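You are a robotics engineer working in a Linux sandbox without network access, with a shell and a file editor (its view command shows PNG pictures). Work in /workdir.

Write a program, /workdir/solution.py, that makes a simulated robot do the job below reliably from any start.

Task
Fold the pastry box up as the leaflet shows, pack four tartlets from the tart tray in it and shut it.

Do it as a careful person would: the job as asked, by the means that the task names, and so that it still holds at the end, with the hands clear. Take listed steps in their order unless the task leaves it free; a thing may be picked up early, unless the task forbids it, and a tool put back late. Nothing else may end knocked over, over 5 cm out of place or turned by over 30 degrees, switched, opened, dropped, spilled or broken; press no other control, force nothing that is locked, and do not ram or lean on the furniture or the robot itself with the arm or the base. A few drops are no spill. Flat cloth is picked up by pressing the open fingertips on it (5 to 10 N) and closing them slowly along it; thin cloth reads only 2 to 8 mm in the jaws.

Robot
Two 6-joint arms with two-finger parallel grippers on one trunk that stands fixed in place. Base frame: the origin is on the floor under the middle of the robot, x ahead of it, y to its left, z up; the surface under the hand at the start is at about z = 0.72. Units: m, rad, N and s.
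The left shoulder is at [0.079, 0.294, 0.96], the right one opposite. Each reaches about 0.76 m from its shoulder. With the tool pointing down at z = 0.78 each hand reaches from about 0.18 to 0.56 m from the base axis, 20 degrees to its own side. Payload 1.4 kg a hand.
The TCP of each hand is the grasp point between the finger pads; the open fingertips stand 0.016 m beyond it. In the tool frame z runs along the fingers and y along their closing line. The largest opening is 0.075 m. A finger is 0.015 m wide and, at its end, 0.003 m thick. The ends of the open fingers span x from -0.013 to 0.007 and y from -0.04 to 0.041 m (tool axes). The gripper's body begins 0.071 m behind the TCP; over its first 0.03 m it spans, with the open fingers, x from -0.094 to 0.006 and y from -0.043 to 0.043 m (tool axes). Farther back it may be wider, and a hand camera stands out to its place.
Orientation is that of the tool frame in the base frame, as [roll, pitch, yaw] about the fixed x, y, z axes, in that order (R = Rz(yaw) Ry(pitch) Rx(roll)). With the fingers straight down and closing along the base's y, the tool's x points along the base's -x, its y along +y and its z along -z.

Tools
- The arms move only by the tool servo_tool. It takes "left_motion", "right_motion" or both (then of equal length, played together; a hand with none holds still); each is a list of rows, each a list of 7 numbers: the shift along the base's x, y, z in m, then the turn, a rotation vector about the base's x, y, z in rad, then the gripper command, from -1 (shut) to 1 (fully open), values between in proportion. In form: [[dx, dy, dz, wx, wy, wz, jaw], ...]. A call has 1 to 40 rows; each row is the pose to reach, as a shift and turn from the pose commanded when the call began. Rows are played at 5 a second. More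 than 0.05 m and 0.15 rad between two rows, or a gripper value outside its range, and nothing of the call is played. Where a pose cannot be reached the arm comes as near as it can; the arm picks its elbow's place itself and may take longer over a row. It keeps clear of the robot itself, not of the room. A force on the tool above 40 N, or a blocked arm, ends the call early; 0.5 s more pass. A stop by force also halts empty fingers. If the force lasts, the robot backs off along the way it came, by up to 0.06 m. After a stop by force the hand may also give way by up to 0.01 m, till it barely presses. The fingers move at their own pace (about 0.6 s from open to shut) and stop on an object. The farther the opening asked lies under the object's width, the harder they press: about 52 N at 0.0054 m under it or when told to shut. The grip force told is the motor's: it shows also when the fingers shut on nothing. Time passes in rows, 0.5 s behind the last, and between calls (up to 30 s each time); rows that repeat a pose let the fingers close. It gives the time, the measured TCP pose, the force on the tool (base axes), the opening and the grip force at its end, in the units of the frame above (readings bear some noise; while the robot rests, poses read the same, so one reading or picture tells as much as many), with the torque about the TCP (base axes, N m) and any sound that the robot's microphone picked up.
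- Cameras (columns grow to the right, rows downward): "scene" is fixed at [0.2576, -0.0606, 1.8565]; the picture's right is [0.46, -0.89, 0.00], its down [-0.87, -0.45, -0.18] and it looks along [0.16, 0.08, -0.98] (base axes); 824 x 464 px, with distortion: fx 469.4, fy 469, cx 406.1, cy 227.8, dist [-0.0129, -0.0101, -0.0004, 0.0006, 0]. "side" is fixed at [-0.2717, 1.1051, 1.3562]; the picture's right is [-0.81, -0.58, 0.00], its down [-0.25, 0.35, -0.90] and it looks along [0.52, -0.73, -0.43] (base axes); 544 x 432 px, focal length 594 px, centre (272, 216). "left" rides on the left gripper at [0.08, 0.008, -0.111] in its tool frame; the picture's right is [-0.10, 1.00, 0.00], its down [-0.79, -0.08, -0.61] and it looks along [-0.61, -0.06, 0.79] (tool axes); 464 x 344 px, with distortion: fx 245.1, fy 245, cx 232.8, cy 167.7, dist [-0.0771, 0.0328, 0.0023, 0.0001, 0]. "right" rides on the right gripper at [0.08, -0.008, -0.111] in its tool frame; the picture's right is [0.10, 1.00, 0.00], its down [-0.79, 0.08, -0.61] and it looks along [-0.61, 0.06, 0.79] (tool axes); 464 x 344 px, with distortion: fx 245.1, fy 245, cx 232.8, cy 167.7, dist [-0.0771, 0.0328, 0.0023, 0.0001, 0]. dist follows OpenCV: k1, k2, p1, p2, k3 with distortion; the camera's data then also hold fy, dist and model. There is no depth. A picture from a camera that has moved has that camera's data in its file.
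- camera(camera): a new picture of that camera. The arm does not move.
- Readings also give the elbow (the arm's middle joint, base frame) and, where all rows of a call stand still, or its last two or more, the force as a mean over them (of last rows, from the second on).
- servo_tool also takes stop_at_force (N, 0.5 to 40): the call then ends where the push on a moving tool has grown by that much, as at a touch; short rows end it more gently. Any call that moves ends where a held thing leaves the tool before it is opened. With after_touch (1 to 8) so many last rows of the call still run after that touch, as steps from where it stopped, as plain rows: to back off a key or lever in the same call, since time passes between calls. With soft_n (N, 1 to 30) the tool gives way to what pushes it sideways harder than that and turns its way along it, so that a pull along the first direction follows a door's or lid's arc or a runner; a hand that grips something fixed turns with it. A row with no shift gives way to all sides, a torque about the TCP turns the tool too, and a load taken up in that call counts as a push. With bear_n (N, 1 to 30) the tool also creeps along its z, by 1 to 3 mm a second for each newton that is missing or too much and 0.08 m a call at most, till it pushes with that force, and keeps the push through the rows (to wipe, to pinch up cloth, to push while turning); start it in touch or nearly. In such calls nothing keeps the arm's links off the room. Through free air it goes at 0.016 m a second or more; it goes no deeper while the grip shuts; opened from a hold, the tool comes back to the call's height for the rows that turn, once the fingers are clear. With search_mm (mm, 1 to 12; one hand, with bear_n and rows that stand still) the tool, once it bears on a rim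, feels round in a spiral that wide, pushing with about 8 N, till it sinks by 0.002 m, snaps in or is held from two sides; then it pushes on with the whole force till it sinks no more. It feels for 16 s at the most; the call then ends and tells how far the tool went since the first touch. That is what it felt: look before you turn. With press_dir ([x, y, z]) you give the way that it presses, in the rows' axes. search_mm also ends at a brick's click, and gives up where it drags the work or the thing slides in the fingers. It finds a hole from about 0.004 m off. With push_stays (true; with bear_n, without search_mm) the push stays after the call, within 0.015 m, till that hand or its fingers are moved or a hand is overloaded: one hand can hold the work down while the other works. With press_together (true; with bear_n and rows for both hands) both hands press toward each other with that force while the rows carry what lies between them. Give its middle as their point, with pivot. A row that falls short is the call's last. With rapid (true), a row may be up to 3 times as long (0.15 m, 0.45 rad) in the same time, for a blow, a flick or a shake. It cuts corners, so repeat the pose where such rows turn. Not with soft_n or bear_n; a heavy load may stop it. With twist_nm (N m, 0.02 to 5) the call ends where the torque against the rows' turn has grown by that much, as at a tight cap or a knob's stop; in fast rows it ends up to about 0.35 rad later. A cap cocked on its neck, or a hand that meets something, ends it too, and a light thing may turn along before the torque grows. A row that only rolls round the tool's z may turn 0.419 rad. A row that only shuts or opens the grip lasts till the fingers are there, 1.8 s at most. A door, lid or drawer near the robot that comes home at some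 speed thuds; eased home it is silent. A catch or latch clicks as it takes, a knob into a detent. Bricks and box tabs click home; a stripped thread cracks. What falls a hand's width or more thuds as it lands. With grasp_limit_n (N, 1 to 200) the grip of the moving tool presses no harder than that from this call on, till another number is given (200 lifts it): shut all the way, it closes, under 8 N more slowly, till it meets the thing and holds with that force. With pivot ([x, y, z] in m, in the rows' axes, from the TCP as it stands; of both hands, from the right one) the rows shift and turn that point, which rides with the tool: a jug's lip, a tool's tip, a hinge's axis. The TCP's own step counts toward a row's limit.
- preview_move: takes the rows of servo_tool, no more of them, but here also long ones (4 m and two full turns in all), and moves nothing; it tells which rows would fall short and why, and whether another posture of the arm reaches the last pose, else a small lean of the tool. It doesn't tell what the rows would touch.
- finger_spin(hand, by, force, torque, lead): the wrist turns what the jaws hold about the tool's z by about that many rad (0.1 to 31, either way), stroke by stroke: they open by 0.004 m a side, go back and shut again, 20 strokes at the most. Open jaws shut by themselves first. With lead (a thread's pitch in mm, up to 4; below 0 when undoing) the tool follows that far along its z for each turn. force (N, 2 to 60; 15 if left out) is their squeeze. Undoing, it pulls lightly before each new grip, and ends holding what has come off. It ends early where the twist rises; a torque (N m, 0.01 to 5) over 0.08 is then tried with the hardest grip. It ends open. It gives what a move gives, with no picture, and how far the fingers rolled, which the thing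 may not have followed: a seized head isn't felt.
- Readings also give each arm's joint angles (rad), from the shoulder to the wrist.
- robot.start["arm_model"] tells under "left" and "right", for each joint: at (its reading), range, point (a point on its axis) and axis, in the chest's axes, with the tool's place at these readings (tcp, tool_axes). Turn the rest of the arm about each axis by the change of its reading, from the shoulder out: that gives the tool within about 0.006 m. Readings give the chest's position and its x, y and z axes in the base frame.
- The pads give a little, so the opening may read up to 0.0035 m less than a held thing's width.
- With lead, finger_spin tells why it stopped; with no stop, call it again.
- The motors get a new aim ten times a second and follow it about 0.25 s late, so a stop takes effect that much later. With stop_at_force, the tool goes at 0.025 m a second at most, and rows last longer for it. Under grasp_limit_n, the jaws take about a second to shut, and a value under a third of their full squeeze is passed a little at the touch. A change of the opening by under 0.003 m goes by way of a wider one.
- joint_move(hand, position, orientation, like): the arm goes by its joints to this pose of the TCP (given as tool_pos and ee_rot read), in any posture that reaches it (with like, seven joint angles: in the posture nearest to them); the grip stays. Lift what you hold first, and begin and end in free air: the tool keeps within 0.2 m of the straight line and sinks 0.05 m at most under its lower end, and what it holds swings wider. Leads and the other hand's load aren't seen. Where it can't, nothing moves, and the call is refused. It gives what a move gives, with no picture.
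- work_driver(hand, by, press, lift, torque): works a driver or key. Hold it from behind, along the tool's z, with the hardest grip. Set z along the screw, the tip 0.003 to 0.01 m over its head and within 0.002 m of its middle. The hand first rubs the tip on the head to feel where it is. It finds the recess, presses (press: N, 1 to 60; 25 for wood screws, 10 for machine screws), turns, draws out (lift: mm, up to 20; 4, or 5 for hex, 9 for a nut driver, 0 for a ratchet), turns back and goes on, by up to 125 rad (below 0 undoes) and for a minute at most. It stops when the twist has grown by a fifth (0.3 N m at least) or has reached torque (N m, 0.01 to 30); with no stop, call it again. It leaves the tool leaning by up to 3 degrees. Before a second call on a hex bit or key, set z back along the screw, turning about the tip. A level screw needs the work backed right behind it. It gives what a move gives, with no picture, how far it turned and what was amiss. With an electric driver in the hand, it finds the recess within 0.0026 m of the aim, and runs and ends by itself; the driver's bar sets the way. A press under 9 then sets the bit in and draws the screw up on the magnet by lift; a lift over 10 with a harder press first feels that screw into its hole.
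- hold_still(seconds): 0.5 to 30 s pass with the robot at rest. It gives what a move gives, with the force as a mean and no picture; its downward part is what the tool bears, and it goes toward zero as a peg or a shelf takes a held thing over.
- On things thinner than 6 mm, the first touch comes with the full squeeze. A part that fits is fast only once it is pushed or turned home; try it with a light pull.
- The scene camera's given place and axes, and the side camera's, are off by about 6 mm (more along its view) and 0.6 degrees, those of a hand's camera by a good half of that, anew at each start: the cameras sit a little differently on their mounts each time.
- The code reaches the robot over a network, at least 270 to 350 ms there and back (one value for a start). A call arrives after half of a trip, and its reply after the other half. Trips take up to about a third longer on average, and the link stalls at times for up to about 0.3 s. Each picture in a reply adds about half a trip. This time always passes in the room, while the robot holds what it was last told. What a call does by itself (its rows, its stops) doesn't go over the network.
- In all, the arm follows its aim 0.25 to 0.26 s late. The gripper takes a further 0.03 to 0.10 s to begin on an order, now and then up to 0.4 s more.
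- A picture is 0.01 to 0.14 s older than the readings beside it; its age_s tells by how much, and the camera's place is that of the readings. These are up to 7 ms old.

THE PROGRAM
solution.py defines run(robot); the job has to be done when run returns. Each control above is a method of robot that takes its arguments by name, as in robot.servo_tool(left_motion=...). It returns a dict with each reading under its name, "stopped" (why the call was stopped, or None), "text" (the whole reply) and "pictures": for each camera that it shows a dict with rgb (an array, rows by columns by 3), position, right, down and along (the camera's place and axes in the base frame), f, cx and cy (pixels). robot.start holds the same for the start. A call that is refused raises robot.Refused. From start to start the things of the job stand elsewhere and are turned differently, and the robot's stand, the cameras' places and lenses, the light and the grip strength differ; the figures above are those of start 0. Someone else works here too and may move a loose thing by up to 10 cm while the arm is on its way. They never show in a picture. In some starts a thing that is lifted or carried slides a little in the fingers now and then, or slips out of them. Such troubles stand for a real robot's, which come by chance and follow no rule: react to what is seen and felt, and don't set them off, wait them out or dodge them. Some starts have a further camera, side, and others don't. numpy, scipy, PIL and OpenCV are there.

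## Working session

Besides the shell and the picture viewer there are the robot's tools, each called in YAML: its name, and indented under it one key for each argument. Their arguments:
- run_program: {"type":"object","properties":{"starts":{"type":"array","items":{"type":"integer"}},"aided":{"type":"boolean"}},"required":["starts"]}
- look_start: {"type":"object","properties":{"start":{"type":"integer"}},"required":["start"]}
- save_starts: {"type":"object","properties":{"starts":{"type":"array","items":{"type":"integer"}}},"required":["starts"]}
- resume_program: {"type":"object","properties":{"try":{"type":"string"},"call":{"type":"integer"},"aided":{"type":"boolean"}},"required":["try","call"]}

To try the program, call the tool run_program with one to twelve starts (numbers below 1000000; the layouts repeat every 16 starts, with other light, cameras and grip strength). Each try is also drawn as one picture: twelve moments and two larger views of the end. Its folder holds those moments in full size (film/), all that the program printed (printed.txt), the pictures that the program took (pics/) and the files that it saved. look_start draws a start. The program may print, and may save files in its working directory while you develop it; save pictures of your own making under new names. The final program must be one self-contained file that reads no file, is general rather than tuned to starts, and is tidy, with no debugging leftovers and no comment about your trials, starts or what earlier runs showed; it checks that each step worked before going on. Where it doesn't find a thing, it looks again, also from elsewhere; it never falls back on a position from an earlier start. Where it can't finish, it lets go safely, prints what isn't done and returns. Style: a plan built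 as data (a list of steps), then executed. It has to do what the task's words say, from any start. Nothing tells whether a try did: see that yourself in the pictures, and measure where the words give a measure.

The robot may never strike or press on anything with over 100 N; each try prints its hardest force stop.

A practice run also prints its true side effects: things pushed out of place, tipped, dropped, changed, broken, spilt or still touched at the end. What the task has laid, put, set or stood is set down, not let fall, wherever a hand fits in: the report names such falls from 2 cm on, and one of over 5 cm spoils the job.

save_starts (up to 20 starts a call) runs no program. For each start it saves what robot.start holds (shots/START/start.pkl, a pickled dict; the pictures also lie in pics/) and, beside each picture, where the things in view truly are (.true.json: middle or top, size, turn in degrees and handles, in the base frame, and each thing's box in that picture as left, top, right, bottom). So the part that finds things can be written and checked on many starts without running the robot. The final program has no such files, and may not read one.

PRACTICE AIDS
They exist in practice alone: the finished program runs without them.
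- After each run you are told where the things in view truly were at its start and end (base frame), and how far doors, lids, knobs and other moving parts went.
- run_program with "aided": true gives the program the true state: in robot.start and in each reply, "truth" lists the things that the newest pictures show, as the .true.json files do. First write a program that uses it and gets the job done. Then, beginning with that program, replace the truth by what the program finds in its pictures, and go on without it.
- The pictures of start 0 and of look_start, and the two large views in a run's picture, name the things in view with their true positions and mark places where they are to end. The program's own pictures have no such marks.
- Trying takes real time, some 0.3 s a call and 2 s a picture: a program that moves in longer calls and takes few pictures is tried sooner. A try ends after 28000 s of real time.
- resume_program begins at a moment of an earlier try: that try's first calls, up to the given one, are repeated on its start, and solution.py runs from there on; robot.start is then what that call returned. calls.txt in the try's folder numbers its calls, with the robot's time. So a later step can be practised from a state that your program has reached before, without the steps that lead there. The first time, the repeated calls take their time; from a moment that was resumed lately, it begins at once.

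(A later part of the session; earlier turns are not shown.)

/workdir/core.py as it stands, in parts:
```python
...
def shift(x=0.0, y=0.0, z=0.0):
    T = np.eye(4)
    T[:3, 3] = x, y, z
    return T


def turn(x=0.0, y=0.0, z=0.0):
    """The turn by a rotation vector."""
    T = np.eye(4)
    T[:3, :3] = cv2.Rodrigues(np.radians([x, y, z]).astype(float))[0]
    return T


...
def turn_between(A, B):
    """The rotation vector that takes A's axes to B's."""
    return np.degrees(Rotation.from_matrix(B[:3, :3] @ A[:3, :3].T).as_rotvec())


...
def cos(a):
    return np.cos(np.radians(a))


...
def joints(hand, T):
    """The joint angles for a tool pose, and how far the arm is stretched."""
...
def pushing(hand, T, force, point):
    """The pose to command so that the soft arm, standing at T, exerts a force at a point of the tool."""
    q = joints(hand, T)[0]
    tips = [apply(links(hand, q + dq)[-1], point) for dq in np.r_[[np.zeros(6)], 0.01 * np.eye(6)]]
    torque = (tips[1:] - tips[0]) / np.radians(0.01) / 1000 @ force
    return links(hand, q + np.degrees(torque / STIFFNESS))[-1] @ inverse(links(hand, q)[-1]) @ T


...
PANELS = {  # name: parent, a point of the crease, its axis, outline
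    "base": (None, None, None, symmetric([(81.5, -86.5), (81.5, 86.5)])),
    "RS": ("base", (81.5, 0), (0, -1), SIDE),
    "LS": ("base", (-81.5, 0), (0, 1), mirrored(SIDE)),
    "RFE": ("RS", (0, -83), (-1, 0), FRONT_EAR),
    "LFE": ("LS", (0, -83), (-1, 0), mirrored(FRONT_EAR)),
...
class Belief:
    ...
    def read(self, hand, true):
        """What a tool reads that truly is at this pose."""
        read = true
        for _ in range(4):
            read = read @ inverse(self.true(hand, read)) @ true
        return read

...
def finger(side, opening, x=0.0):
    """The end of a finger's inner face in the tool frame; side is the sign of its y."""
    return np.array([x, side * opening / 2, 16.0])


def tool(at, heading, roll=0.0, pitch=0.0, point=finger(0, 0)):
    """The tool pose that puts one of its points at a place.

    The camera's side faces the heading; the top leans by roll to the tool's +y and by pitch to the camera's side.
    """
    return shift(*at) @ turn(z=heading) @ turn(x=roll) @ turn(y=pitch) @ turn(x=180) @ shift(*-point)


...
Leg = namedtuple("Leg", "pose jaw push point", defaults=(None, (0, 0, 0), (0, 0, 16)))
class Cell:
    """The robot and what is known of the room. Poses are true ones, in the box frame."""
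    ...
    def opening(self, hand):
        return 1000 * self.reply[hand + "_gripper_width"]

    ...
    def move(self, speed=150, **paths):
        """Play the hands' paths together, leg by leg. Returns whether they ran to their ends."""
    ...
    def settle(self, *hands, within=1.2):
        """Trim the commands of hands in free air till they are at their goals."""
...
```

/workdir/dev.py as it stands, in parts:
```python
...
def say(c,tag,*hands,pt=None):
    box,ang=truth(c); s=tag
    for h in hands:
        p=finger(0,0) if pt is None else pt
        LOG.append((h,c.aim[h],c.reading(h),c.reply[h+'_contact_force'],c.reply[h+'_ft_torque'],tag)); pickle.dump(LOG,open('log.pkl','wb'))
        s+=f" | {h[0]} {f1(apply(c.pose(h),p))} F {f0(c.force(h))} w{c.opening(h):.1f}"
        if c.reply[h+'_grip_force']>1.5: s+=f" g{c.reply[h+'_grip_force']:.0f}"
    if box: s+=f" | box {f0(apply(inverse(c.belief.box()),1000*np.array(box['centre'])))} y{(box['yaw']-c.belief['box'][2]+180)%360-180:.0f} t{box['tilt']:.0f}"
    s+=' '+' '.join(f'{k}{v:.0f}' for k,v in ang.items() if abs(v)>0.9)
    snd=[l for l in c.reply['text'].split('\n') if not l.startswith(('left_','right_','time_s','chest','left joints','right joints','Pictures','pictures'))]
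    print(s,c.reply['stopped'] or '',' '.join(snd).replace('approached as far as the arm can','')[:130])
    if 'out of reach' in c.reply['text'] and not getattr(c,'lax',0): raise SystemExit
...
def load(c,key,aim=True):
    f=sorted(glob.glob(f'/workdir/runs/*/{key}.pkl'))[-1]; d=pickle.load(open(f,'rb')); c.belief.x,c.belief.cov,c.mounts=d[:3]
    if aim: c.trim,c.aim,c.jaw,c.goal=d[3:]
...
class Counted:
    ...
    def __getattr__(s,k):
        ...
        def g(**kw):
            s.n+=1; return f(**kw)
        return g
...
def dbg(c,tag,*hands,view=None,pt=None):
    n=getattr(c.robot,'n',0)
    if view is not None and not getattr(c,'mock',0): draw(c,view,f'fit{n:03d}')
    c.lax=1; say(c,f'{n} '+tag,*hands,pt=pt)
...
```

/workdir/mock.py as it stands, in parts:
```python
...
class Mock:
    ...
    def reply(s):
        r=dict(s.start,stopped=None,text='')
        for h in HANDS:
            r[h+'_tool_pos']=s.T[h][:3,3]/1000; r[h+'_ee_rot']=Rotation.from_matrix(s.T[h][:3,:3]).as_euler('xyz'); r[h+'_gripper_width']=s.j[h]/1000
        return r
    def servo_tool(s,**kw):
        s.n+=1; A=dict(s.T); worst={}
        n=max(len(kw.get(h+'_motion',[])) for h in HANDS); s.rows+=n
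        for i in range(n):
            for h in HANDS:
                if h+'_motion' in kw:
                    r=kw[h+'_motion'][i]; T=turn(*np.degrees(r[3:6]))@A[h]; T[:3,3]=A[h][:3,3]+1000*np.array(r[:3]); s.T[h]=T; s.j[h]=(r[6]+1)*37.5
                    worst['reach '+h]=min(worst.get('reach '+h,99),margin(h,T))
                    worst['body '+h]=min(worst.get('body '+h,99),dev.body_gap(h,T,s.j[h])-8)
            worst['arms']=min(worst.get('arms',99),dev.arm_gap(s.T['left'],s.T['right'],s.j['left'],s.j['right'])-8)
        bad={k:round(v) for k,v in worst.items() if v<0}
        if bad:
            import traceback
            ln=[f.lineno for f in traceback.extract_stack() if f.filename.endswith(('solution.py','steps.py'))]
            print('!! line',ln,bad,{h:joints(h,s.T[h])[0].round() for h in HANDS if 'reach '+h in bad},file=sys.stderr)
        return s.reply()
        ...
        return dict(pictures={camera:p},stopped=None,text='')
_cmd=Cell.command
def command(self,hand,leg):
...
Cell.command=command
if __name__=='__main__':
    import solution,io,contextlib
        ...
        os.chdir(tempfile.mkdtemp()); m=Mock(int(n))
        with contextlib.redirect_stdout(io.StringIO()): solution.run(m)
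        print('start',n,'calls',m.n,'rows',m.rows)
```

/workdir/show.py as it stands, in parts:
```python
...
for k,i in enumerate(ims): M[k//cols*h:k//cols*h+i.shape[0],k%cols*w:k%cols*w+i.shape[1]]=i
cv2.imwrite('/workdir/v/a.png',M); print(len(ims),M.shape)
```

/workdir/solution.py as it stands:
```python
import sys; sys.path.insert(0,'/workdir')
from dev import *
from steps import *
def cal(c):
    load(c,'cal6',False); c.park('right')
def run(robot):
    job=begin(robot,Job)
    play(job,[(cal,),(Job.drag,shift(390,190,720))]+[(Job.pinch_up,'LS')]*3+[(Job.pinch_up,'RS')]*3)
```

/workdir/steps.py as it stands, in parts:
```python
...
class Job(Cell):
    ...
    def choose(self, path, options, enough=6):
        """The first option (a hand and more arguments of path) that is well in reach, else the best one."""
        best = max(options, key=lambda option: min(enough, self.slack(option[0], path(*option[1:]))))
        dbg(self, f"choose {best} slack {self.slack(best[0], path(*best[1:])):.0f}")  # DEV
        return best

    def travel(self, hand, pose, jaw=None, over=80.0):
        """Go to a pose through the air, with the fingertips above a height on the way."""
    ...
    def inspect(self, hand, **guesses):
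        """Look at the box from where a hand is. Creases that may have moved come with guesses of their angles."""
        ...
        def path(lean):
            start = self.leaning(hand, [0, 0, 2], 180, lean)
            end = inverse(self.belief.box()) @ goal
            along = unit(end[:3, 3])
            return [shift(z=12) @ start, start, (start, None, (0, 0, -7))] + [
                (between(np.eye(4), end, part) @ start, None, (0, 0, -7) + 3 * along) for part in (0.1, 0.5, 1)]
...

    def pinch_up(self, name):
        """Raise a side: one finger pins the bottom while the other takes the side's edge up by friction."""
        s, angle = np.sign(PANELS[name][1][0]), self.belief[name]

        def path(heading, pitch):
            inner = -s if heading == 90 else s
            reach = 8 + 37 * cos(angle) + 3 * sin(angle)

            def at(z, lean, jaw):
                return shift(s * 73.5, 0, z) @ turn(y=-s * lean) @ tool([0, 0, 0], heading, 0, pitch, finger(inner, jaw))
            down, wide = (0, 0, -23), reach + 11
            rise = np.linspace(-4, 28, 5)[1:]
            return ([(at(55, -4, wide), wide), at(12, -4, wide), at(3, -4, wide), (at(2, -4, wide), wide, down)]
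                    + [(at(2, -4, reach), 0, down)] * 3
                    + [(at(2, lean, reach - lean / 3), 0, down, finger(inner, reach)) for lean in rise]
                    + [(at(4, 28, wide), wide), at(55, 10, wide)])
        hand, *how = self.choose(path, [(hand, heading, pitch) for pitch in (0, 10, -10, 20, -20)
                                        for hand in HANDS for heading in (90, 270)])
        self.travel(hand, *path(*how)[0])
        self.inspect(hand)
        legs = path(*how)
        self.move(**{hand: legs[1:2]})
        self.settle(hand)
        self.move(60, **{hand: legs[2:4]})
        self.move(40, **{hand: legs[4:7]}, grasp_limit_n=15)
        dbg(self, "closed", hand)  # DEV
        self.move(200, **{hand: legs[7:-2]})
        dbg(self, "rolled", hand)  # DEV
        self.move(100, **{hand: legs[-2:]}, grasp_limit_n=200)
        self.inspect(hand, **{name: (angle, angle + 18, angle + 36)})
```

```bash
cd /workdir && python3 - <<'E'
s=open('mock.py').read()
a=s.index('_cmd=Cell.command'); b=s.index("if __name__")
s=s[:a]+s[b:]
s=s.replace("with contextlib.redirect_stdout(io.StringIO()): solution.run(m)","buf=io.StringIO()\n        with contextlib.redirect_stdout(buf): solution.run(m)\n        print('\\n'.join(l.split(' | ')[0] for l in buf.getvalue().split('\\n') if 'choose' in l))")
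open('mock.py','w').write(s)
s=open('steps.py').read()
s=s.replace('''        best = max(options, key=lambda option: min(enough, self.slack(option[0], path(*option[1:]))))
        dbg(self, f"choose {best} slack {self.slack(best[0], path(*best[1:])):.0f}")  # DEV
        return best
''','''        tried = []
        for option in options:
            tried.append((self.slack(option[0], path(*option[1:])), option))
            if tried[-1][0] >= enough:
                break
        slack, best = max(tried, key=lambda trial: trial[0])
        print(f"choose {best} slack {slack:.0f}")  # DEV
        return best
''')
open('steps.py','w').write(s)
E
time python3 mock.py 6 2>&1 | head -30
```

```text
!! line [8, 130] {'body left': -14} {}
!! line [8, 131] {'body left': -9} {}
!! line [8, 130] {'body left': -14} {}
!! line [8, 131] {'body left': -9} {}
!! line [8, 130] {'body left': -14} {}
!! line [8, 131] {'body left': -9} {}
choose ('left', 0) slack 31
choose ('left', 90, 0) slack 23
choose ('left', 90, 0) slack 23
choose ('left', 90, 0) slack 23
choose ('left', 90, 0) slack 36
choose ('left', 90, 0) slack 36
choose ('left', 90, 0) slack 36
start 6 calls 40 rows 220
real	0m4.819s
user	0m8.144s
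sys	0m0.112s
```

run_program:
  starts: [6]
  aided: true

```text
start 6: the program ran to its end; ended at 160 s after 101 calls; force stops 0; side effects: none; picture: runs/039_start6/film.png
truly, at the start (base frame, m): pastry box middle [0.465, 0.142, 0.721], turned -3.0 degrees; tartlet middle [0.422, -0.109, 0.733], turned -98.0 degrees; pastry box inside top [0.465, 0.144, 0.723], turned -3.0 degrees; tartlet middle [0.499, -0.111, 0.733], turned -75.0 degrees; tartlet middle [0.649, -0.132, 0.733], turned -29.0 degrees; tartlet middle [0.573, -0.13, 0.733], turned -52.0 degrees; pastry box left front ear middle [0.359, 0.042, 0.721], turned to 0.0 degrees (shut 90.0, open 0.0); pastry box left side middle [0.365, 0.148, 0.721], turned to 0.0 degrees (shut 90.0, open 0.0); pastry box inner wall middle [0.456, -0.006, 0.721], turned to 0.0 degrees (shut 90.0, open 0.0); pastry box wall top middle [0.457, 0.015, 0.721], turned to 0.0 degrees (shut 90.0, open 0.0); pastry box left back ear middle [0.371, 0.252, 0.721], turned to 0.0 degrees (shut 90.0, open 0.0); tart tray middle [0.536, -0.12, 0.724], turned -98.0 degrees; pastry box front wall middle [0.459, 0.037, 0.721], turned to -0.0 degrees (shut 90.0, open 0.0); pastry box back wall middle [0.47, 0.247, 0.721], turned to -0.0 degrees (shut 90.0, open 0.0); hopper lid middle [0.46, -0.407, 0.736], turned -90.0 degrees; pastry box right front ear middle [0.558, 0.031, 0.721], turned to 0.0 degrees (shut 90.0, open 0.0)
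truly, at the end (base frame, m): pastry box middle [0.403, 0.173, 0.722], turned -10.0 degrees; tartlet middle [0.422, -0.109, 0.733], turned -98.0 degrees; pastry box inside top [0.403, 0.175, 0.723], turned -10.0 degrees; tartlet middle [0.499, -0.111, 0.733], turned -75.0 degrees; tartlet middle [0.649, -0.132, 0.733], turned -29.0 degrees; tartlet middle [0.573, -0.13, 0.733], turned -52.0 degrees; pastry box right side middle [0.499, 0.156, 0.729], turned to 24.8 degrees (shut 90.0, open 0.0); pastry box right back ear middle [0.517, 0.259, 0.729], turned to 0.2 degrees (shut 90.0, open 0.0); pastry box right front ear middle [0.481, 0.052, 0.729], turned to 0.1 degrees (shut 90.0, open 0.0); pastry box back wall middle [0.421, 0.277, 0.722], turned to -0.0 degrees (shut 90.0, open 0.0); pastry box front wall middle [0.384, 0.07, 0.722], turned to 0.5 degrees (shut 90.0, open 0.0); pastry box wall top middle [0.38, 0.048, 0.722], turned to -0.0 degrees (shut 90.0, open 0.0); pastry box inner wall middle [0.376, 0.027, 0.722], turned to -0.0 degrees (shut 90.0, open 0.0); pastry box left side middle [0.306, 0.191, 0.731], turned to 28.9 degrees (shut 90.0, open 0.0); pastry box right lid wing middle [0.528, 0.362, 0.722], turned to 0.0 degrees (shut 90.0, open 0.0); pastry box left back ear middle [0.325, 0.293, 0.73], turned to 0.2 degrees (shut 90.0, open 0.0)
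truly, parts that move: pastry box left front ear turns from 90 (shut) to 0 (open) degrees: 0 at the start, 0 to 0 on the way, 0 at the end; pastry box left side turns from 90 (shut) to 0 (open) degrees: 0 at the start, 0 to 56.3 on the way, 28.9 at the end; pastry box inner wall turns from 90 (shut) to 0 (open) degrees: 0 at the start, 0 to 0 on the way, -0 at the end; pastry box wall top turns from 90 (shut) to 0 (open) degrees: 0 at the start, 0 to 0 on the way, -0 at the end; pastry box left back ear turns from 90 (shut) to 0 (open) degrees: 0 at the start, 0 to 0.2 on the way, 0.2 at the end; pastry box front wall turns from 90 (shut) to 0 (open) degrees: -0 at the start, -0 to 1 on the way, 0.5 at the end; pastry box back wall turns from 90 (shut) to 0 (open) degrees: -0 at the start, -0 to 0.2 on the way, -0 at the end; pastry box right front ear turns from 90 (shut) to 0 (open) degrees: 0 at the start, 0 to 0.1 on the way, 0.1 at the end
0 LS13  
33 rolled | l -93.6 0.5 4.7 F 3 -1 20 w32.8 g16 | box 18 -5 1 y-2 t0 LS47  
40 see 0.86 LS 27~10 | box 17 -6 1 y-2 t0 LS22  
== step 3 pinch_up ['LS'] call 41 t68 | box 17 -6 1 y-2 t0 LS22  
choose ('left', 90, 0) slack 31
43 see 0.88  | box 16 -5 1 y-2 t0 LS22  taken
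49 closed | l -100.1 -1.0 -1.9 F 0 -1 18 w38.4 g11 | box 15 -5 1 y-2 t0 LS22  
50 rolled | l -93.8 1.2 4.7 F -3 2 18 w31.7 g13 | box 17 -6 1 y-2 t0 LS56 FW1  
52 see 0.88 LS 27~6 | box 16 -6 1 y-2 t0 LS29  taken
== step 4 pinch_up ['LS'] call 53 t87 | box 16 -6 1 y-2 t0 LS29  
choose ('left', 90, 0) slack 20
60 see 0.93  | box 15 -10 1 y-2 t0 LS29  
64 closed | l 95.6 -2.6 -9.2 F 6 -2 20 w39.1 g6 | box 17 -10 1 y-2 t0 LS29  
65 rolled | l 91.0 -1.8 6.6 F -2 1 1 w13.4 | box 18 -10 1 y-2 t0 RS10 LS29 stopped in row 4 (left hand): the arm was blocked (hand on something outside); the commanded pose is now the measured one stops so far: 1 stopped in row 4 (left hand): the arm was blocked (hand on something outside); the commanded pose is now the measu
69 see 0.99 RS 5~4 | box 16 -7 1 y-2 t0 RS10 LS29  taken
== step 5 pinch_up ['RS'] call 70 t113 | box 16 -7 1 y-2 t0 RS10 LS29  stops so far: 1
choose ('left', 90, 0) slack 23
77 see 0.79  | box 16 -7 1 y-1 t0 RS10 LS29  stops so far: 1
83 closed | l 95.3 -2.2 -7.5 F 6 -3 19 w39.8 g13 | box 16 -7 1 y-1 t0 RS10 LS29  stops so far: 1
84 rolled | l 96.4 -4.7 11.4 F -2 1 1 w27.1 | box 19 -7 1 y-1 t0 RS18 LS29 stopped in row 4 (left hand): the arm was blocked (hand on something outside); the commanded pose is now the measured one stops so far: 2 stopped in row 4 (left hand): the arm was blocked (hand on something outside); the commanded pose is now the measu
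86 see 0.94 RS 11~4 | box 16 -5 1 y-2 t0 RS18 LS29  taken
== step 6 pinch_up ['RS'] call 87 t138 | box 16 -5 1 y-2 t0 RS18 LS29  stops so far: 2
choose ('left', 90, 0) slack 24
91 see 0.80  | box 16 -7 1 y-2 t0 RS18 LS29  taken
97 closed | l 95.2 -1.5 -7.4 F 5 -1 18 w40.7 g13 | box 18 -7 1 y-2 t0 RS18 LS29  stops so far: 2
98 rolled | l 100.4 -3.5 15.9 F 0 0 2 w28.8 g7 | box 22 -7 2 y-2 t1 RS55 LS29 stopped in row 4 (left hand): the arm was blocked (hand on something outside); the commanded pose is now the measured one stops so far: 3 stopped in row 4 (left hand): the arm was blocked (hand on something outside); the commanded pose is now the measu
100 see 0.91 RS 20~4 | box 17 -6 2 y-2 t0 RS25 LS29  taken
== step 7 pinch_up ['RS'] call 101 t159 | box 17 -6 2 y-2 t0 RS25 LS29  stops so far: 3
```

```bash
cd /workdir && head -22 runs/039_start6/printed.txt | cut -c1-170; cat > fits.py <<'E'
import cv2,numpy as np,sys,glob,os
run=sorted(glob.glob('/workdir/runs/*'))[-1] if sys.argv[1]=='-' else glob.glob(f'/workdir/runs/{int(sys.argv[1]):03d}_*')[0]
fs=[f'{run}/fit{int(n):03d}.png' for n in sys.argv[4:]] or sorted(glob.glob(run+'/fit*.png'))
cols=int(sys.argv[2]); sc=float(sys.argv[3]); ims=[]
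for f in fs:
    i=cv2.resize(cv2.imread(f),None,fx=sc,fy=sc,interpolation=cv2.INTER_AREA); cv2.putText(i,os.path.basename(f)[:-4],(3,14),0,0.5,(0,255,255),1); ims.append(i)
h=max(i.shape[0] for i in ims); w=max(i.shape[1] for i in ims)
M=np.zeros(((len(ims)+cols-1)//cols*h,min(cols,len(ims))*w,3),np.uint8)
for k,i in enumerate(ims): M[k//cols*h:k//cols*h+i.shape[0],k%cols*w:k%cols*w+i.shape[1]]=i
cv2.imwrite('/workdir/v/a.png',M); print(len(ims),M.shape)
E
python3 fits.py 39 2 0.7 43 52 60 91
```

```text
== step 0 cal [] call 2 t4 | box 8 -6 1 y-1 t0   
choose ('left', 0) slack 31
4 see 0.92  | box 9 -8 1 y-1 t0   taken
5 dragged | l -74.0 38.5 0.4 F 3 -1 4 w70.1 | box -48 22 1 y-5 t0   
7 see 0.87  | box 13 -5 2 y-1 t0   taken
== step 1 drag [] call 8 t17 | box 13 -5 2 y-1 t0   
choose ('left', 90, 0) slack 31
12 see 0.74  | box 16 -3 2 y-2 t0   taken
17 closed | l -101.9 -0.6 -2.6 F -1 -3 22 w42.1 g17 | box 15 -3 1 y-2 t0   
18 rolled | l -87.6 0.3 0.7 F -1 0 19 w16.8 | box 14 -4 1 y-2 t0 LS13  
25 see 0.82 LS 16~11 | box 17 -5 1 y-2 t0 LS13  
== step 2 pinch_up ['LS'] call 26 t45 | box 17 -5 1 y-2 t0 LS13  
choose ('left', 90, 0) slack 31
28 see 0.86  | box 16 -4 1 y-2 t0 LS13  taken
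32 closed | l -100.5 -1.5 -2.3 F -1 -1 22 w42.4 g13 | box 15 -4 1 y-2 t0 LS13  
33 rolled | l -93.6 0.5 4.7 F 3 -1 20 w32.8 g16 | box 18 -5 1 y-2 t0 LS47  
40 see 0.86 LS 27~10 | box 17 -6 1 y-2 t0 LS22  
== step 3 pinch_up ['LS'] call 41 t68 | box 17 -6 1 y-2 t0 LS22  
choose ('left', 90, 0) slack 31
43 see 0.88  | box 16 -5 1 y-2 t0 LS22  taken
49 closed | l -100.1 -1.0 -1.9 F 0 -1 18 w38.4 g11 | box 15 -5 1 y-2 t0 LS22  
50 rolled | l -93.8 1.2 4.7 F -3 2 18 w31.7 g13 | box 17 -6 1 y-2 t0 LS56 FW1  
4 (964, 1300, 3)
```

View /workdir/v/a.png

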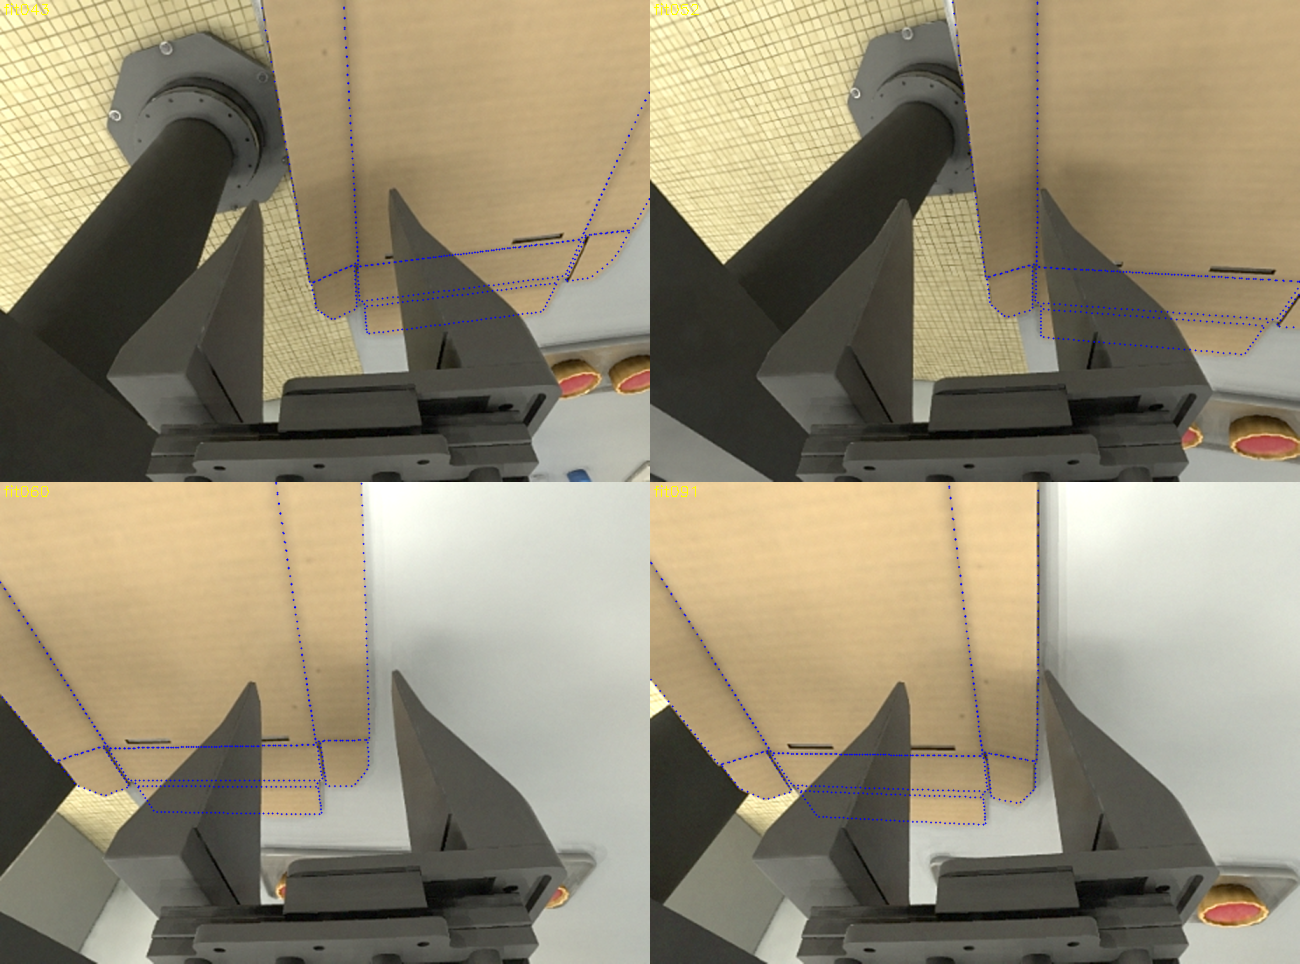

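```bash
cd /workdir && python3 - <<'E'
from dev import *
import glob
rows=[]
for f in sorted(glob.glob('runs/*/log.pkl')):
    try: L=pickle.load(open(f,'rb'))
    except Exception as e: continue
    for h,a,r,F,M,tag in L:
        dq=joints(h,a)[0]-joints(h,r)[0]; d=np.linalg.norm((a-r)[:3,3])
        rows.append((d,np.linalg.norm(turn_between(r,a)),dq,f[5:8],tag))
rows.sort(key=lambda r:-r[0])
for r in rows[:12]: print('%.0f %.0f'%r[:2],r[2],r[3],r[4])
# commanded offsets for the RS roll
B=shift(390,180,720)
for s,inner in((-1,1),(1,-1)):
  for lean in (-4,4,12,20,28):
    T=B@shift(s*73.5,0,2)@turn(y=-s*lean)@tool([0,0,0],90,0,0,finger(inner,45))
    C=pushing('left',T,np.array([0,0,-23.]),finger(inner,45))
    print(s,lean,(C-T)[:3,3],joints('left',C)[0]-joints('left',T)[0])
E
grep -rl "was blocked" runs/*/printed.txt
```

```text
120 18 [0.1 7.7 3.6 6.6 0.4 0.2] 033 hold
103 20 [ 0.2  7.9  2.5  9.7 -0.9  2.7] 037 th140 35 26
85 11 [ 0.2  6.8  3.6  0.2 -4.1 -0.1] 039 64 closed
71 13 [ 0.4  5.9  2.8  2.7 -5.7 -0.5] 038   close
67 12 [ 0.1  3.2  1.6  7.  -4.1 -0.9] 032 -35 0 -40
67 12 [ 0.4  6.   3.1  0.9 -6.2  0.1] 038   roll 6.8
64 8 [-0.1  4.6  3.8 -0.9 -2.6 -0.1] 039 83 closed
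64 8 [ 0.   4.5  3.9 -1.1 -3.2 -0.4] 039 97 closed
63 11 [ 0.1  5.3  2.6  1.8 -4.1 -0.9] 038   close
62 9 [-0.2  3.5  2.2  3.6  0.6 -0.1] 032 -20 -15 -40
62 12 [-0.7  3.6  1.   5.  -6.5 -1.7] 032 -20 -15 -40
62 11 [ 0.2  5.2  2.4  2.4 -5.5  0. ] 038   roll 5.4
-1 -4 [-44.4   5.8 -23.3] [ 0.   4.2  2.2  0.8 -7.4 -0.4]
-1 4 [-27.4  -1.2 -24.7] [ 0.   4.3  2.  -2.7 -5.5  0.4]
-1 12 [ -8.7  -7.5 -29.4] [ 0.   4.3  1.8 -6.5 -3.8  1.2]
-1 20 [ 10.1 -12.8 -37.4] [  0.    4.3   1.5 -10.5  -2.3   2. ]
-1 28 [ 27.5 -16.9 -48.6] [  0.    4.3   1.1 -14.5  -1.1   2.7]
1 -4 [-20.9  -4.  -62.9] [ 0.   6.6  2.8 -7.  -3.8  0.4]
1 4 [-41.9   1.1 -59.8] [ 0.   6.6  3.1 -2.7 -4.9 -0.4]
1 12 [-62.1   7.  -60. ] [ 0.   6.6  3.4  1.5 -6.  -1.2]
1 20 [-80.1  13.4 -63.3] [ 0.   6.5  3.6  5.6 -7.1 -2. ]
1 28 [-94.8  20.  -69.1] [ 0.   6.5  3.7  9.5 -8.1 -2.7]
runs/039_start6/printed.txt
```

```bash
cd /workdir && python3 - <<'E'
s=open('steps.py').read()
a=s.index("    def pinch_up(")
s=s[:a]+'''    def pinch_up(self, name):
        """Raise a side: one finger pins the bottom while the other takes the side's edge up by friction."""
        s, angle = np.sign(PANELS[name][1][0]), self.belief[name]
        pin = s * min(55.0, 20 + 37 * cos(angle))

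        def at(z, lean, jaw, press=0.0, heading=90, pitch=0):
            point = finger(-s if heading == 90 else s, jaw)
            pose = shift(pin, 0, z) @ turn(y=-s * lean) @ tool([0, 0, 0], heading, 0, pitch, point)
            return Leg(pose, jaw, (0, 0, -press), point if lean > 0 else finger(0, 0))

        def shut(leg):
            return leg._replace(jaw=0)
        hand, *how = self.choose(lambda *how: [at(50, -3, 74, 0, *how), at(2, -3, 64, 20, *how), at(2, 24, 40, 15, *how)],
                                 [(hand, heading, pitch) for pitch in (0, 10, -10, 20, -20)
                                  for hand in HANDS for heading in (90, 270)])
        self.travel(hand, at(55, -3, 74, 0, *how).pose, 74, over=55)
        self.inspect(hand)
        self.move(**{hand: [at(12, -3, 74, 0, *how)]})
        self.settle(hand)
        self.move(60, **{hand: [at(3, -3, 74, 0, *how)]})
        self.move(200, **{hand: [at(2, -3, 74, 20, *how)]})
        self.move(40, **{hand: [shut(at(2, -3, 64, 20, *how))] * 3}, grasp_limit_n=12)
        dbg(self, "closed", hand)  # DEV
        for leans in ((4, 11), (18, 24)):
            jaw = self.opening(hand)
            self.move(200, **{hand: [shut(at(2, lean, jaw - 3, 21 - lean / 4, *how)) for lean in leans]})
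            dbg(self, "rolled", hand)  # DEV
        self.move(**{hand: [shut(at(2, 24, self.opening(hand), 15, *how))] * 3})
        dbg(self, f"held {turn_between(at(2, 0, 0, 0, *how).pose, self.pose(hand))}", hand)  # DEV
        self.move(100, **{hand: [at(4, 24, 74, 0, *how), at(55, 15, 74, 0, *how), at(55, 0, 74, 0, *how)]}, grasp_limit_n=200)
        self.inspect(hand, **{name: (angle, angle + 25, 90)})
'''
open('steps.py','w').write(s)
s=open('dev.py').read()
s=s.replace("""print(s,c.reply['stopped'] or '',' '.join(snd).replace('approached as far as the arm can','')[:130])""","""snd=' '.join(l for l in snd if not l.startswith(('stops so far','taken'))).replace('approached as far as the arm can','').replace('; the commanded pose is now the measured one','')
    print(s,snd[:110])""")
open('dev.py','w').write(s)
E
python3 mock.py 6 2>&1 | head -30
```

```text
!! line [8, 127] {'body left': -4} {}
!! line [8, 127] {'body left': -4} {}
!! line [8, 127] {'body left': -4} {}
choose ('left', 0) slack 31
choose ('left', 90, 0) slack 26
choose ('left', 90, 0) slack 26
choose ('left', 90, 0) slack 26
choose ('left', 90, 0) slack 40
choose ('left', 90, 0) slack 40
choose ('left', 90, 0) slack 40
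start 6 calls 58 rows 228
```

resume_program:
  try: "039_start6"
  call: 8
  aided: true

```text
start 6: the program ran to its end; ended at 171 s after 103 calls; force stops 1, the hardest at 40 N; side effects: none; picture: runs/040_start6/film.png
truly, at the start (base frame, m): pastry box middle [0.465, 0.142, 0.721], turned -3.0 degrees; tartlet middle [0.422, -0.109, 0.733], turned -98.0 degrees; pastry box inside top [0.465, 0.144, 0.723], turned -3.0 degrees; tartlet middle [0.499, -0.111, 0.733], turned -75.0 degrees; tartlet middle [0.649, -0.132, 0.733], turned -29.0 degrees; tartlet middle [0.573, -0.13, 0.733], turned -52.0 degrees; pastry box left front ear middle [0.359, 0.042, 0.721], turned to 0.0 degrees (shut 90.0, open 0.0); pastry box left side middle [0.365, 0.148, 0.721], turned to 0.0 degrees (shut 90.0, open 0.0); pastry box inner wall middle [0.456, -0.006, 0.721], turned to 0.0 degrees (shut 90.0, open 0.0); pastry box wall top middle [0.457, 0.015, 0.721], turned to 0.0 degrees (shut 90.0, open 0.0); pastry box left back ear middle [0.371, 0.252, 0.721], turned to 0.0 degrees (shut 90.0, open 0.0); tart tray middle [0.536, -0.12, 0.724], turned -98.0 degrees; pastry box front wall middle [0.459, 0.037, 0.721], turned to -0.0 degrees (shut 90.0, open 0.0); pastry box back wall middle [0.47, 0.247, 0.721], turned to -0.0 degrees (shut 90.0, open 0.0); hopper lid middle [0.46, -0.407, 0.736], turned -90.0 degrees; pastry box right front ear middle [0.558, 0.031, 0.721], turned to 0.0 degrees (shut 90.0, open 0.0)
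truly, at the end (base frame, m): pastry box middle [0.36, 0.183, 0.721], turned -13.0 degrees; tartlet middle [0.422, -0.109, 0.733], turned -98.0 degrees; pastry box inside top [0.36, 0.185, 0.723], turned -13.0 degrees; tartlet middle [0.499, -0.111, 0.733], turned -75.0 degrees; tartlet middle [0.649, -0.132, 0.733], turned -29.0 degrees; tartlet middle [0.573, -0.13, 0.733], turned -52.0 degrees; pastry box right side middle [0.457, 0.161, 0.726], turned to 15.4 degrees (shut 90.0, open 0.0); pastry box right back ear middle [0.48, 0.263, 0.727], turned to 0.5 degrees (shut 90.0, open 0.0); pastry box right front ear middle [0.434, 0.058, 0.726], turned to 0.0 degrees (shut 90.0, open 0.0); pastry box back wall middle [0.383, 0.286, 0.721], turned to -0.0 degrees (shut 90.0, open 0.0); pastry box front wall middle [0.337, 0.08, 0.722], turned to 0.3 degrees (shut 90.0, open 0.0); pastry box wall top middle [0.332, 0.059, 0.722], turned to -0.0 degrees (shut 90.0, open 0.0); pastry box inner wall middle [0.328, 0.038, 0.722], turned to -0.0 degrees (shut 90.0, open 0.0); pastry box left side middle [0.263, 0.205, 0.726], turned to 15.5 degrees (shut 90.0, open 0.0); pastry box right lid wing middle [0.494, 0.366, 0.722], turned to 0.2 degrees (shut 90.0, open 0.0); pastry box left back ear middle [0.286, 0.306, 0.726], turned to 0.3 degrees (shut 90.0, open 0.0)
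truly, parts that move: pastry box left front ear turns from 90 (shut) to 0 (open) degrees: 0 at the start, 0 to 0 on the way, -0 at the end; pastry box left side turns from 90 (shut) to 0 (open) degrees: 0 at the start, 0 to 28.8 on the way, 15.5 at the end; pastry box inner wall turns from 90 (shut) to 0 (open) degrees: 0 at the start, 0 to 0 on the way, -0 at the end; pastry box wall top turns from 90 (shut) to 0 (open) degrees: 0 at the start, 0 to 0 on the way, -0 at the end; pastry box left back ear turns from 90 (shut) to 0 (open) degrees: 0 at the start, 0 to 0.3 on the way, 0.3 at the end; pastry box front wall turns from 90 (shut) to 0 (open) degrees: -0 at the start, -0 to 0.3 on the way, 0.3 at the end; pastry box back wall turns from 90 (shut) to 0 (open) degrees: -0 at the start, -0 to 0.1 on the way, -0 at the end; pastry box right front ear turns from 90 (shut) to 0 (open) degrees: 0 at the start, 0 to 0 on the way, 0 at the end
see 0.90  | box 17 -4 1 y-2 t0 LS6 
32 closed | l -90.0 -1.9 -2.4 F -1 0 20 w60.5 g10 | box 16 -4 1 y-2 t0 LS6 
33 rolled | l -87.3 -0.2 4.4 F -0 -1 16 w59.5 g9 | box 16 -4 1 y-2 t0 LS25 
34 rolled | l -77.8 -0.2 5.3 F 2 -2 10 w33.2 | box 11 -6 1 y-3 t0 LS10 
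35 held [-0.4 23.8 -0.1] | l -71.7 -1.3 1.0 F 0 -1 7 w10.3 | box 7 -6 1 y-3 t0 LS10 
41 see 0.74 LS 19~15 | box 17 -3 2 y-2 t0 LS10 
== step 3 pinch_up ['LS'] call 42 t66 | box 17 -3 2 y-2 t0 LS10 
choose ('left', 90, 0) slack 32
44 see 0.75  | box 17 -3 2 y-2 t0 LS10 
50 closed | l -89.9 -2.5 -1.9 F 0 -1 16 w61.6 g11 | box 15 -3 1 y-2 t0 LS11 
51 rolled | l -87.8 -0.5 5.2 F -0 -1 13 w59.9 g9 | box 15 -3 1 y-2 t0 LS29 
52 rolled | l -79.8 -0.4 7.2 F -2 0 11 w42.8 | box 13 -3 1 y-3 t0 LS16 
53 held [-0.9 23.  -0.5] | l -71.4 -2.8 -0.3 F 1 -1 4 w0.0 g30 | box 5 -6 1 y-4 t0 LS16 
57 see 0.62 LS 19~15 | box 16 -2 2 y-3 t0 LS16 
== step 4 pinch_up ['LS'] call 58 t92 | box 16 -2 2 y-3 t0 LS16 
choose ('left', 90, 0) slack 37
62 see 0.89  | box 17 -7 2 y-2 t0 LS16 
67 closed | l 88.9 -2.4 -6.7 F 3 -2 18 w60.0 g8 | box 20 -8 1 y-1 t0 LS16 
68 rolled | l 78.6 -3.8 -0.1 F 1 -1 17 w39.1 | box 22 -8 1 y-1 t0 LS16 
69 rolled | l 66.1 -3.5 0.4 F 3 -3 12 w11.8 | box 24 -8 1 y-1 t0 LS16 
70 held [ -1.1 -23.2  -0.4] | l 59.1 -4.2 -3.3 F 3 -1 12 w0.1 | box 25 -8 1 y-1 t0 LS16 
72 see 0.91 RS -0~4 | box 17 -9 1 y-2 t0 LS16 
== step 5 pinch_up ['RS'] call 73 t116 | box 17 -9 1 y-2 t0 LS16 
choose ('left', 90, 0) slack 39
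77 see 0.86  | box 17 -9 1 y-2 t0 LS16 
84 closed | l 89.2 -1.0 -5.7 F 2 -0 16 w60.8 g5 | box 19 -8 1 y-2 t0 LS16 
85 rolled | l 82.0 -3.6 1.4 F 2 -2 16 w45.4 | box 20 -8 1 y-2 t0 RS2 LS16 
86 rolled | l 67.6 -2.9 1.1 F 1 -0 11 w14.1 | box 23 -9 1 y-1 t0 RS2 LS16 
87 held [ -1.8 -22.9  -0.1] | l 60.1 -4.1 -2.9 F 3 -1 11 w0.0 g28 | box 25 -9 1 y-1 t0 RS2 LS16 
91 see 0.91 RS 2~4 | box 17 -7 1 y-2 t0 RS3 LS16 
== step 6 pinch_up ['RS'] call 92 t142 | box 17 -7 1 y-2 t0 RS3 LS16 
choose ('left', 90, 0) slack 39
94 see 0.92  | box 17 -7 1 y-2 t0 RS3 LS16 
101 closed | l 88.8 -4.3 -5.8 F 5 -1 17 w54.0 g14 | box 18 -7 1 y-2 t0 RS3 LS16 
102 rolled | l 86.1 -5.3 2.6 F 2 -1 15 w51.4 g8 | box 17 -7 1 y-2 t0 RS25 LS16 
103 rolled | l 72.8 -4.5 3.2 F 4 -1 9 w20.8 | box 12 -6 1 y-3 t0 RS15 LS16 
104 held [ -1.8 -22.9  -0.5] | l 62.8 -5.9 -2.2 F 3 -2 10 w0.0 g30 | box 14 -7 1 y-2 t0 RS15 LS16 
110 see 0.96 RS 11~4 | box 17 -5 1 y-2 t0 RS15 LS16 
== step 7 pinch_up ['RS'] call 111 t171 | box 17 -5 1 y-2 t0 RS15 LS16
```

```bash
cd /workdir && head -12 runs/040_start6/printed.txt | cut -c1-250; sed -n 9,34p runs/040_start6/calls.txt | tr '\n' ';'
```

```text
resumed 039_start6/state_0008.pkl 0.0020
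choose ('left', 90, 0) slack 34
12 see 0.77  | box 16 -4 1 y-2 t0  
17 closed | l -90.4 -1.7 -2.3 F 1 -1 17 w61.4 g16 | box 15 -4 1 y-2 t0  
18 rolled | l -88.1 -0.3 4.4 F 2 -1 14 w55.6 | box 15 -4 1 y-2 t0 LS6 
19 rolled | l -80.2 0.4 5.3 F -2 0 12 w33.1 | box 11 -5 1 y-3 t0 LS6 
20 held [-0.6 23.7 -0.4] | l -72.5 -1.1 -0.5 F 0 -1 8 w4.3 | box 6 -6 1 y-3 t0 LS6 
24 see 0.91 LS 20~13 | box 16 -4 1 y-2 t0 LS6 
== step 2 pinch_up ['LS'] call 25 t42 | box 16 -4 1 y-2 t0 LS6 
choose ('left', 90, 0) slack 35
27 see 0.90  | box 17 -4 1 y-2 t0 LS6 
32 closed | l -90.0 -1.9 -2.4 F -1 0 20 w60.5 g10 | box 16 -4 1 y-2 t0 LS6 
9 20.6 s servo_tool;10 20.9 s camera;11 22.5 s hold_still;12 22.9 s camera;13 24.9 s servo_tool;14 26.0 s servo_tool;15 27.1 s servo_tool;16 28.4 s servo_tool;17 29.9 s servo_tool;18 31.5 s servo_tool;19 32.9 s servo_tool;20 34.5 s servo_tool;21 37.0 s servo_tool;22 37.5 s camera;23 39.2 s hold_still;24 39.6 s camera;25 42.1 s hold_still;26 43.7 s servo_tool;27 44.1 s camera;28 45.9 s servo_tool;29 47.0 s servo_tool;30 48.2 s servo_tool;31 49.5 s servo_tool;32 51.0 s servo_tool;33 53.1 s servo_tool;34 55.4 s servo_tool;
```

```bash
cd /workdir && python3 - <<'E'
s=open('steps.py').read()
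s=s.replace("grasp_limit_n=12)","grasp_limit_n=24)").replace("21 - lean / 4","22 - lean / 8").replace("self.opening(hand), 15, *how","self.opening(hand), 18, *how")
s=s.replace("for leans in ((4, 11), (18, 24)):","for leans in ((3,), (10,), (17,), (24,)):")
open('steps.py','w').write(s)
s=open('dev.py').read()
s=s.replace("s.n+=1; return f(**kw)","""s.n+=1; r=f(**kw)
            if r.get('stopped'): print('  !!',s.n,r['stopped'][:90])
            return r""")
s=s.replace("if not l.startswith(('stops so far','taken'))","if not l.startswith(('stops so far','taken','stopped'))")
open('dev.py','w').write(s)
E
sed -i "s/\[(Job.pinch_up,'LS')\]\*3+\[(Job.pinch_up,'RS')\]\*3/[(Job.pinch_up,'LS')]*2+[(Job.pinch_up,'RS')]*2/" solution.py
```

```text
(no output)
```

resume_program:
  try: "039_start6"
  call: 8
  aided: true

```text
start 6: the program ran to its end; ended at 119 s after 69 calls; force stops 1, the hardest at 40 N; side effects: tart box right side is still touched; picture: runs/041_start6/film.png
truly, at the start (base frame, m): pastry box middle [0.465, 0.142, 0.721], turned -3.0 degrees; tartlet middle [0.422, -0.109, 0.733], turned -98.0 degrees; pastry box inside top [0.465, 0.144, 0.723], turned -3.0 degrees; tartlet middle [0.499, -0.111, 0.733], turned -75.0 degrees; tartlet middle [0.649, -0.132, 0.733], turned -29.0 degrees; tartlet middle [0.573, -0.13, 0.733], turned -52.0 degrees; pastry box left front ear middle [0.359, 0.042, 0.721], turned to 0.0 degrees (shut 90.0, open 0.0); pastry box left side middle [0.365, 0.148, 0.721], turned to 0.0 degrees (shut 90.0, open 0.0); pastry box inner wall middle [0.456, -0.006, 0.721], turned to 0.0 degrees (shut 90.0, open 0.0); pastry box wall top middle [0.457, 0.015, 0.721], turned to 0.0 degrees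 (shut 90.0, open 0.0); pastry box left back ear middle [0.371, 0.252, 0.721], turned to 0.0 degrees (shut 90.0, open 0.0); tart tray middle [0.536, -0.12, 0.724], turned -98.0 degrees; pastry box front wall middle [0.459, 0.037, 0.721], turned to -0.0 degrees (shut 90.0, open 0.0); pastry box back wall middle [0.47, 0.247, 0.721], turned to -0.0 degrees (shut 90.0, open 0.0); hopper lid middle [0.46, -0.407, 0.736], turned -90.0 degrees; pastry box right front ear middle [0.558, 0.031, 0.721], turned to 0.0 degrees (shut 90.0, open 0.0)
truly, at the end (base frame, m): pastry box middle [0.369, 0.191, 0.721], turned -10.0 degrees; tartlet middle [0.422, -0.109, 0.733], turned -98.0 degrees; pastry box inside top [0.369, 0.192, 0.723], turned -10.0 degrees; tartlet middle [0.499, -0.111, 0.733], turned -75.0 degrees; tartlet middle [0.649, -0.132, 0.733], turned -29.0 degrees; tartlet middle [0.573, -0.13, 0.733], turned -52.0 degrees; pastry box right side middle [0.467, 0.174, 0.728], turned to 18.8 degrees (shut 90.0, open 0.0); pastry box right back ear middle [0.484, 0.277, 0.727], turned to 0.2 degrees (shut 90.0, open 0.0); pastry box right front ear middle [0.449, 0.07, 0.728], turned to 0.5 degrees (shut 90.0, open 0.0); pastry box back wall middle [0.386, 0.294, 0.722], turned to 0.0 degrees (shut 90.0, open 0.0); pastry box front wall middle [0.351, 0.087, 0.722], turned to 0.7 degrees (shut 90.0, open 0.0); pastry box wall top middle [0.348, 0.065, 0.722], turned to -0.1 degrees (shut 90.0, open 0.0); pastry box inner wall middle [0.344, 0.044, 0.722], turned to -0.0 degrees (shut 90.0, open 0.0); pastry box left side middle [0.271, 0.207, 0.729], turned to 22.5 degrees (shut 90.0, open 0.0); pastry box right lid wing middle [0.493, 0.38, 0.722], turned to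 0.3 degrees (shut 90.0, open 0.0); pastry box left back ear middle [0.289, 0.31, 0.729], turned to 0.3 degrees (shut 90.0, open 0.0)
truly, parts that move: pastry box left front ear turns from 90 (shut) to 0 (open) degrees: 0 at the start, 0 to 0 on the way, 0 at the end; pastry box left side turns from 90 (shut) to 0 (open) degrees: 0 at the start, 0 to 47.3 on the way, 22.5 at the end; pastry box inner wall turns from 90 (shut) to 0 (open) degrees: 0 at the start, 0 to 0 on the way, -0 at the end; pastry box wall top turns from 90 (shut) to 0 (open) degrees: 0 at the start, -0.1 to 0 on the way, -0.1 at the end; pastry box left back ear turns from 90 (shut) to 0 (open) degrees: 0 at the start, 0 to 0.3 on the way, 0.3 at the end; pastry box front wall turns from 90 (shut) to 0 (open) degrees: -0 at the start, -0 to 0.8 on the way, 0.7 at the end; pastry box back wall turns from 90 (shut) to 0 (open) degrees: -0 at the start, -0 to 0.3 on the way, 0 at the end; pastry box right front ear turns from 90 (shut) to 0 (open) degrees: 0 at the start, 0 to 0.5 on the way, 0.5 at the end
2 t0 LS21 
20 rolled | l -98.0 2.5 4.2 F -5 -0 18 w33.6 g23 | box 15 -4 1 y-2 t0 LS28 
21 rolled | l -96.4 2.9 5.7 F -4 0 15 w33.5 g22 | box 15 -4 1 y-2 t0 LS35 
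22 held [ 0.8 29.1  0.5] | l -96.1 2.8 5.9 F -3 -0 15 w33.5 g21 | box 15 -4 1 y-2 t0 LS35 
24 see 0.97 LS 11~5 | box 17 -6 1 y-2 t0 LS11 
== step 2 pinch_up ['LS'] call 25 t43 | box 17 -6 1 y-2 t0 LS11 
choose ('left', 90, 0) slack 33
27 see 0.96  | box 16 -9 1 y-2 t0 LS11 
33 closed | l -96.5 -1.4 -2.7 F -8 -1 20 w70.6 g20 | box 14 -8 1 y-2 t0 LS11 
34 rolled | l -101.8 -1.9 -0.8 F 3 -2 19 w45.4 g4 | box 14 -8 1 y-1 t0 LS21 
35 rolled | l -99.2 -1.9 2.1 F -4 0 19 w32.9 g21 | box 16 -8 1 y-1 t0 LS31 
36 rolled | l -96.8 -0.6 4.0 F -6 -1 17 w32.9 g20 | box 16 -8 1 y-1 t0 LS39 
37 rolled | l -95.3 -0.2 6.1 F -6 -0 15 w31.5 g20 | box 16 -8 1 y-1 t0 LS47 
38 held [ 0.  29.5  0.5] | l -95.1 -0.1 6.3 F -1 -1 14 w31.4 g20 | box 16 -8 1 y-1 t0 LS47 
40 see 1.00 LS 19~4 | box 15 -7 1 y-2 t0 LS23 
== step 3 pinch_up ['LS'] call 41 t67 | box 15 -7 1 y-2 t0 LS23 
choose ('left', 90, 0) slack 19
43 see 0.89  | box 15 -11 1 y-2 t0 LS23 
48 closed | l 89.8 -1.9 -7.5 F 4 -2 18 w52.7 g16 | box 16 -11 1 y-2 t0 LS23 
49 rolled | l 91.6 -4.6 -4.1 F 1 1 18 w33.5 g19 | box 11 -10 1 y-2 t0 RS9 LS23 
50 rolled | l 86.8 -4.6 -1.6 F 3 -1 17 w33.3 g24 | box 8 -9 1 y-2 t0 RS17 LS23 
51 rolled | l 78.3 -5.0 -0.3 F 5 -2 16 w32.9 g22 | box 3 -8 1 y-3 t0 RS22 LS23 
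52 rolled | l 76.3 -5.1 1.6 F 5 -1 16 w32.9 g22 | box 3 -8 1 y-3 t0 RS28 LS23 
53 held [ -1.8 -23.8  -0.7] | l 71.0 -4.6 -1.4 F 5 -1 12 w18.4 | box 3 -8 1 y-3 t0 RS8 LS23 
55 see 0.97 RS 4~5 | box 14 -8 1 y-2 t0 RS8 LS23 
== step 4 pinch_up ['RS'] call 56 t92 | box 14 -8 1 y-2 t0 RS8 LS23 
choose ('left', 90, 0) slack 33
60 see 0.81  | box 15 -7 1 y-2 t0 RS8 LS23 
67 closed | l 88.1 -3.6 -6.2 F 1 1 17 w55.2 g8 | box 17 -7 1 y-2 t0 RS8 LS23 
68 rolled | l 90.1 -4.8 -2.5 F 2 0 16 w39.5 g4 | box 12 -7 1 y-3 t0 RS18 LS23 
69 rolled | l 79.6 -5.4 -1.2 F 6 -1 15 w33.0 g20 | box 3 -5 1 y-3 t0 RS24 LS22 
70 rolled | l 69.7 -4.8 0.6 F 5 -0 17 w33.0 g20 | box -5 -5 1 y-4 t0 RS30 LS22 
71 rolled | l 68.1 -5.3 2.7 F 5 -1 16 w33.0 g20 | box -5 -5 1 y-4 t0 RS37 LS22 
72 held [ -1.8 -22.9  -0.5] | l 68.4 -5.2 3.1 F 3 -1 16 w32.6 g19 | box -5 -4 1 y-4 t0 RS37 LS22 
  !! 73 stopped in row 4 (left hand): the force on the tool passed its limit at 40 N (the readings
76 see 0.96 RS 19~5 | box 16 -2 1 y-2 t0 RS19 LS22 
== step 5 pinch_up ['RS'] call 77 t119 | box 16 -2 1 y-2 t0 RS19 LS22
```

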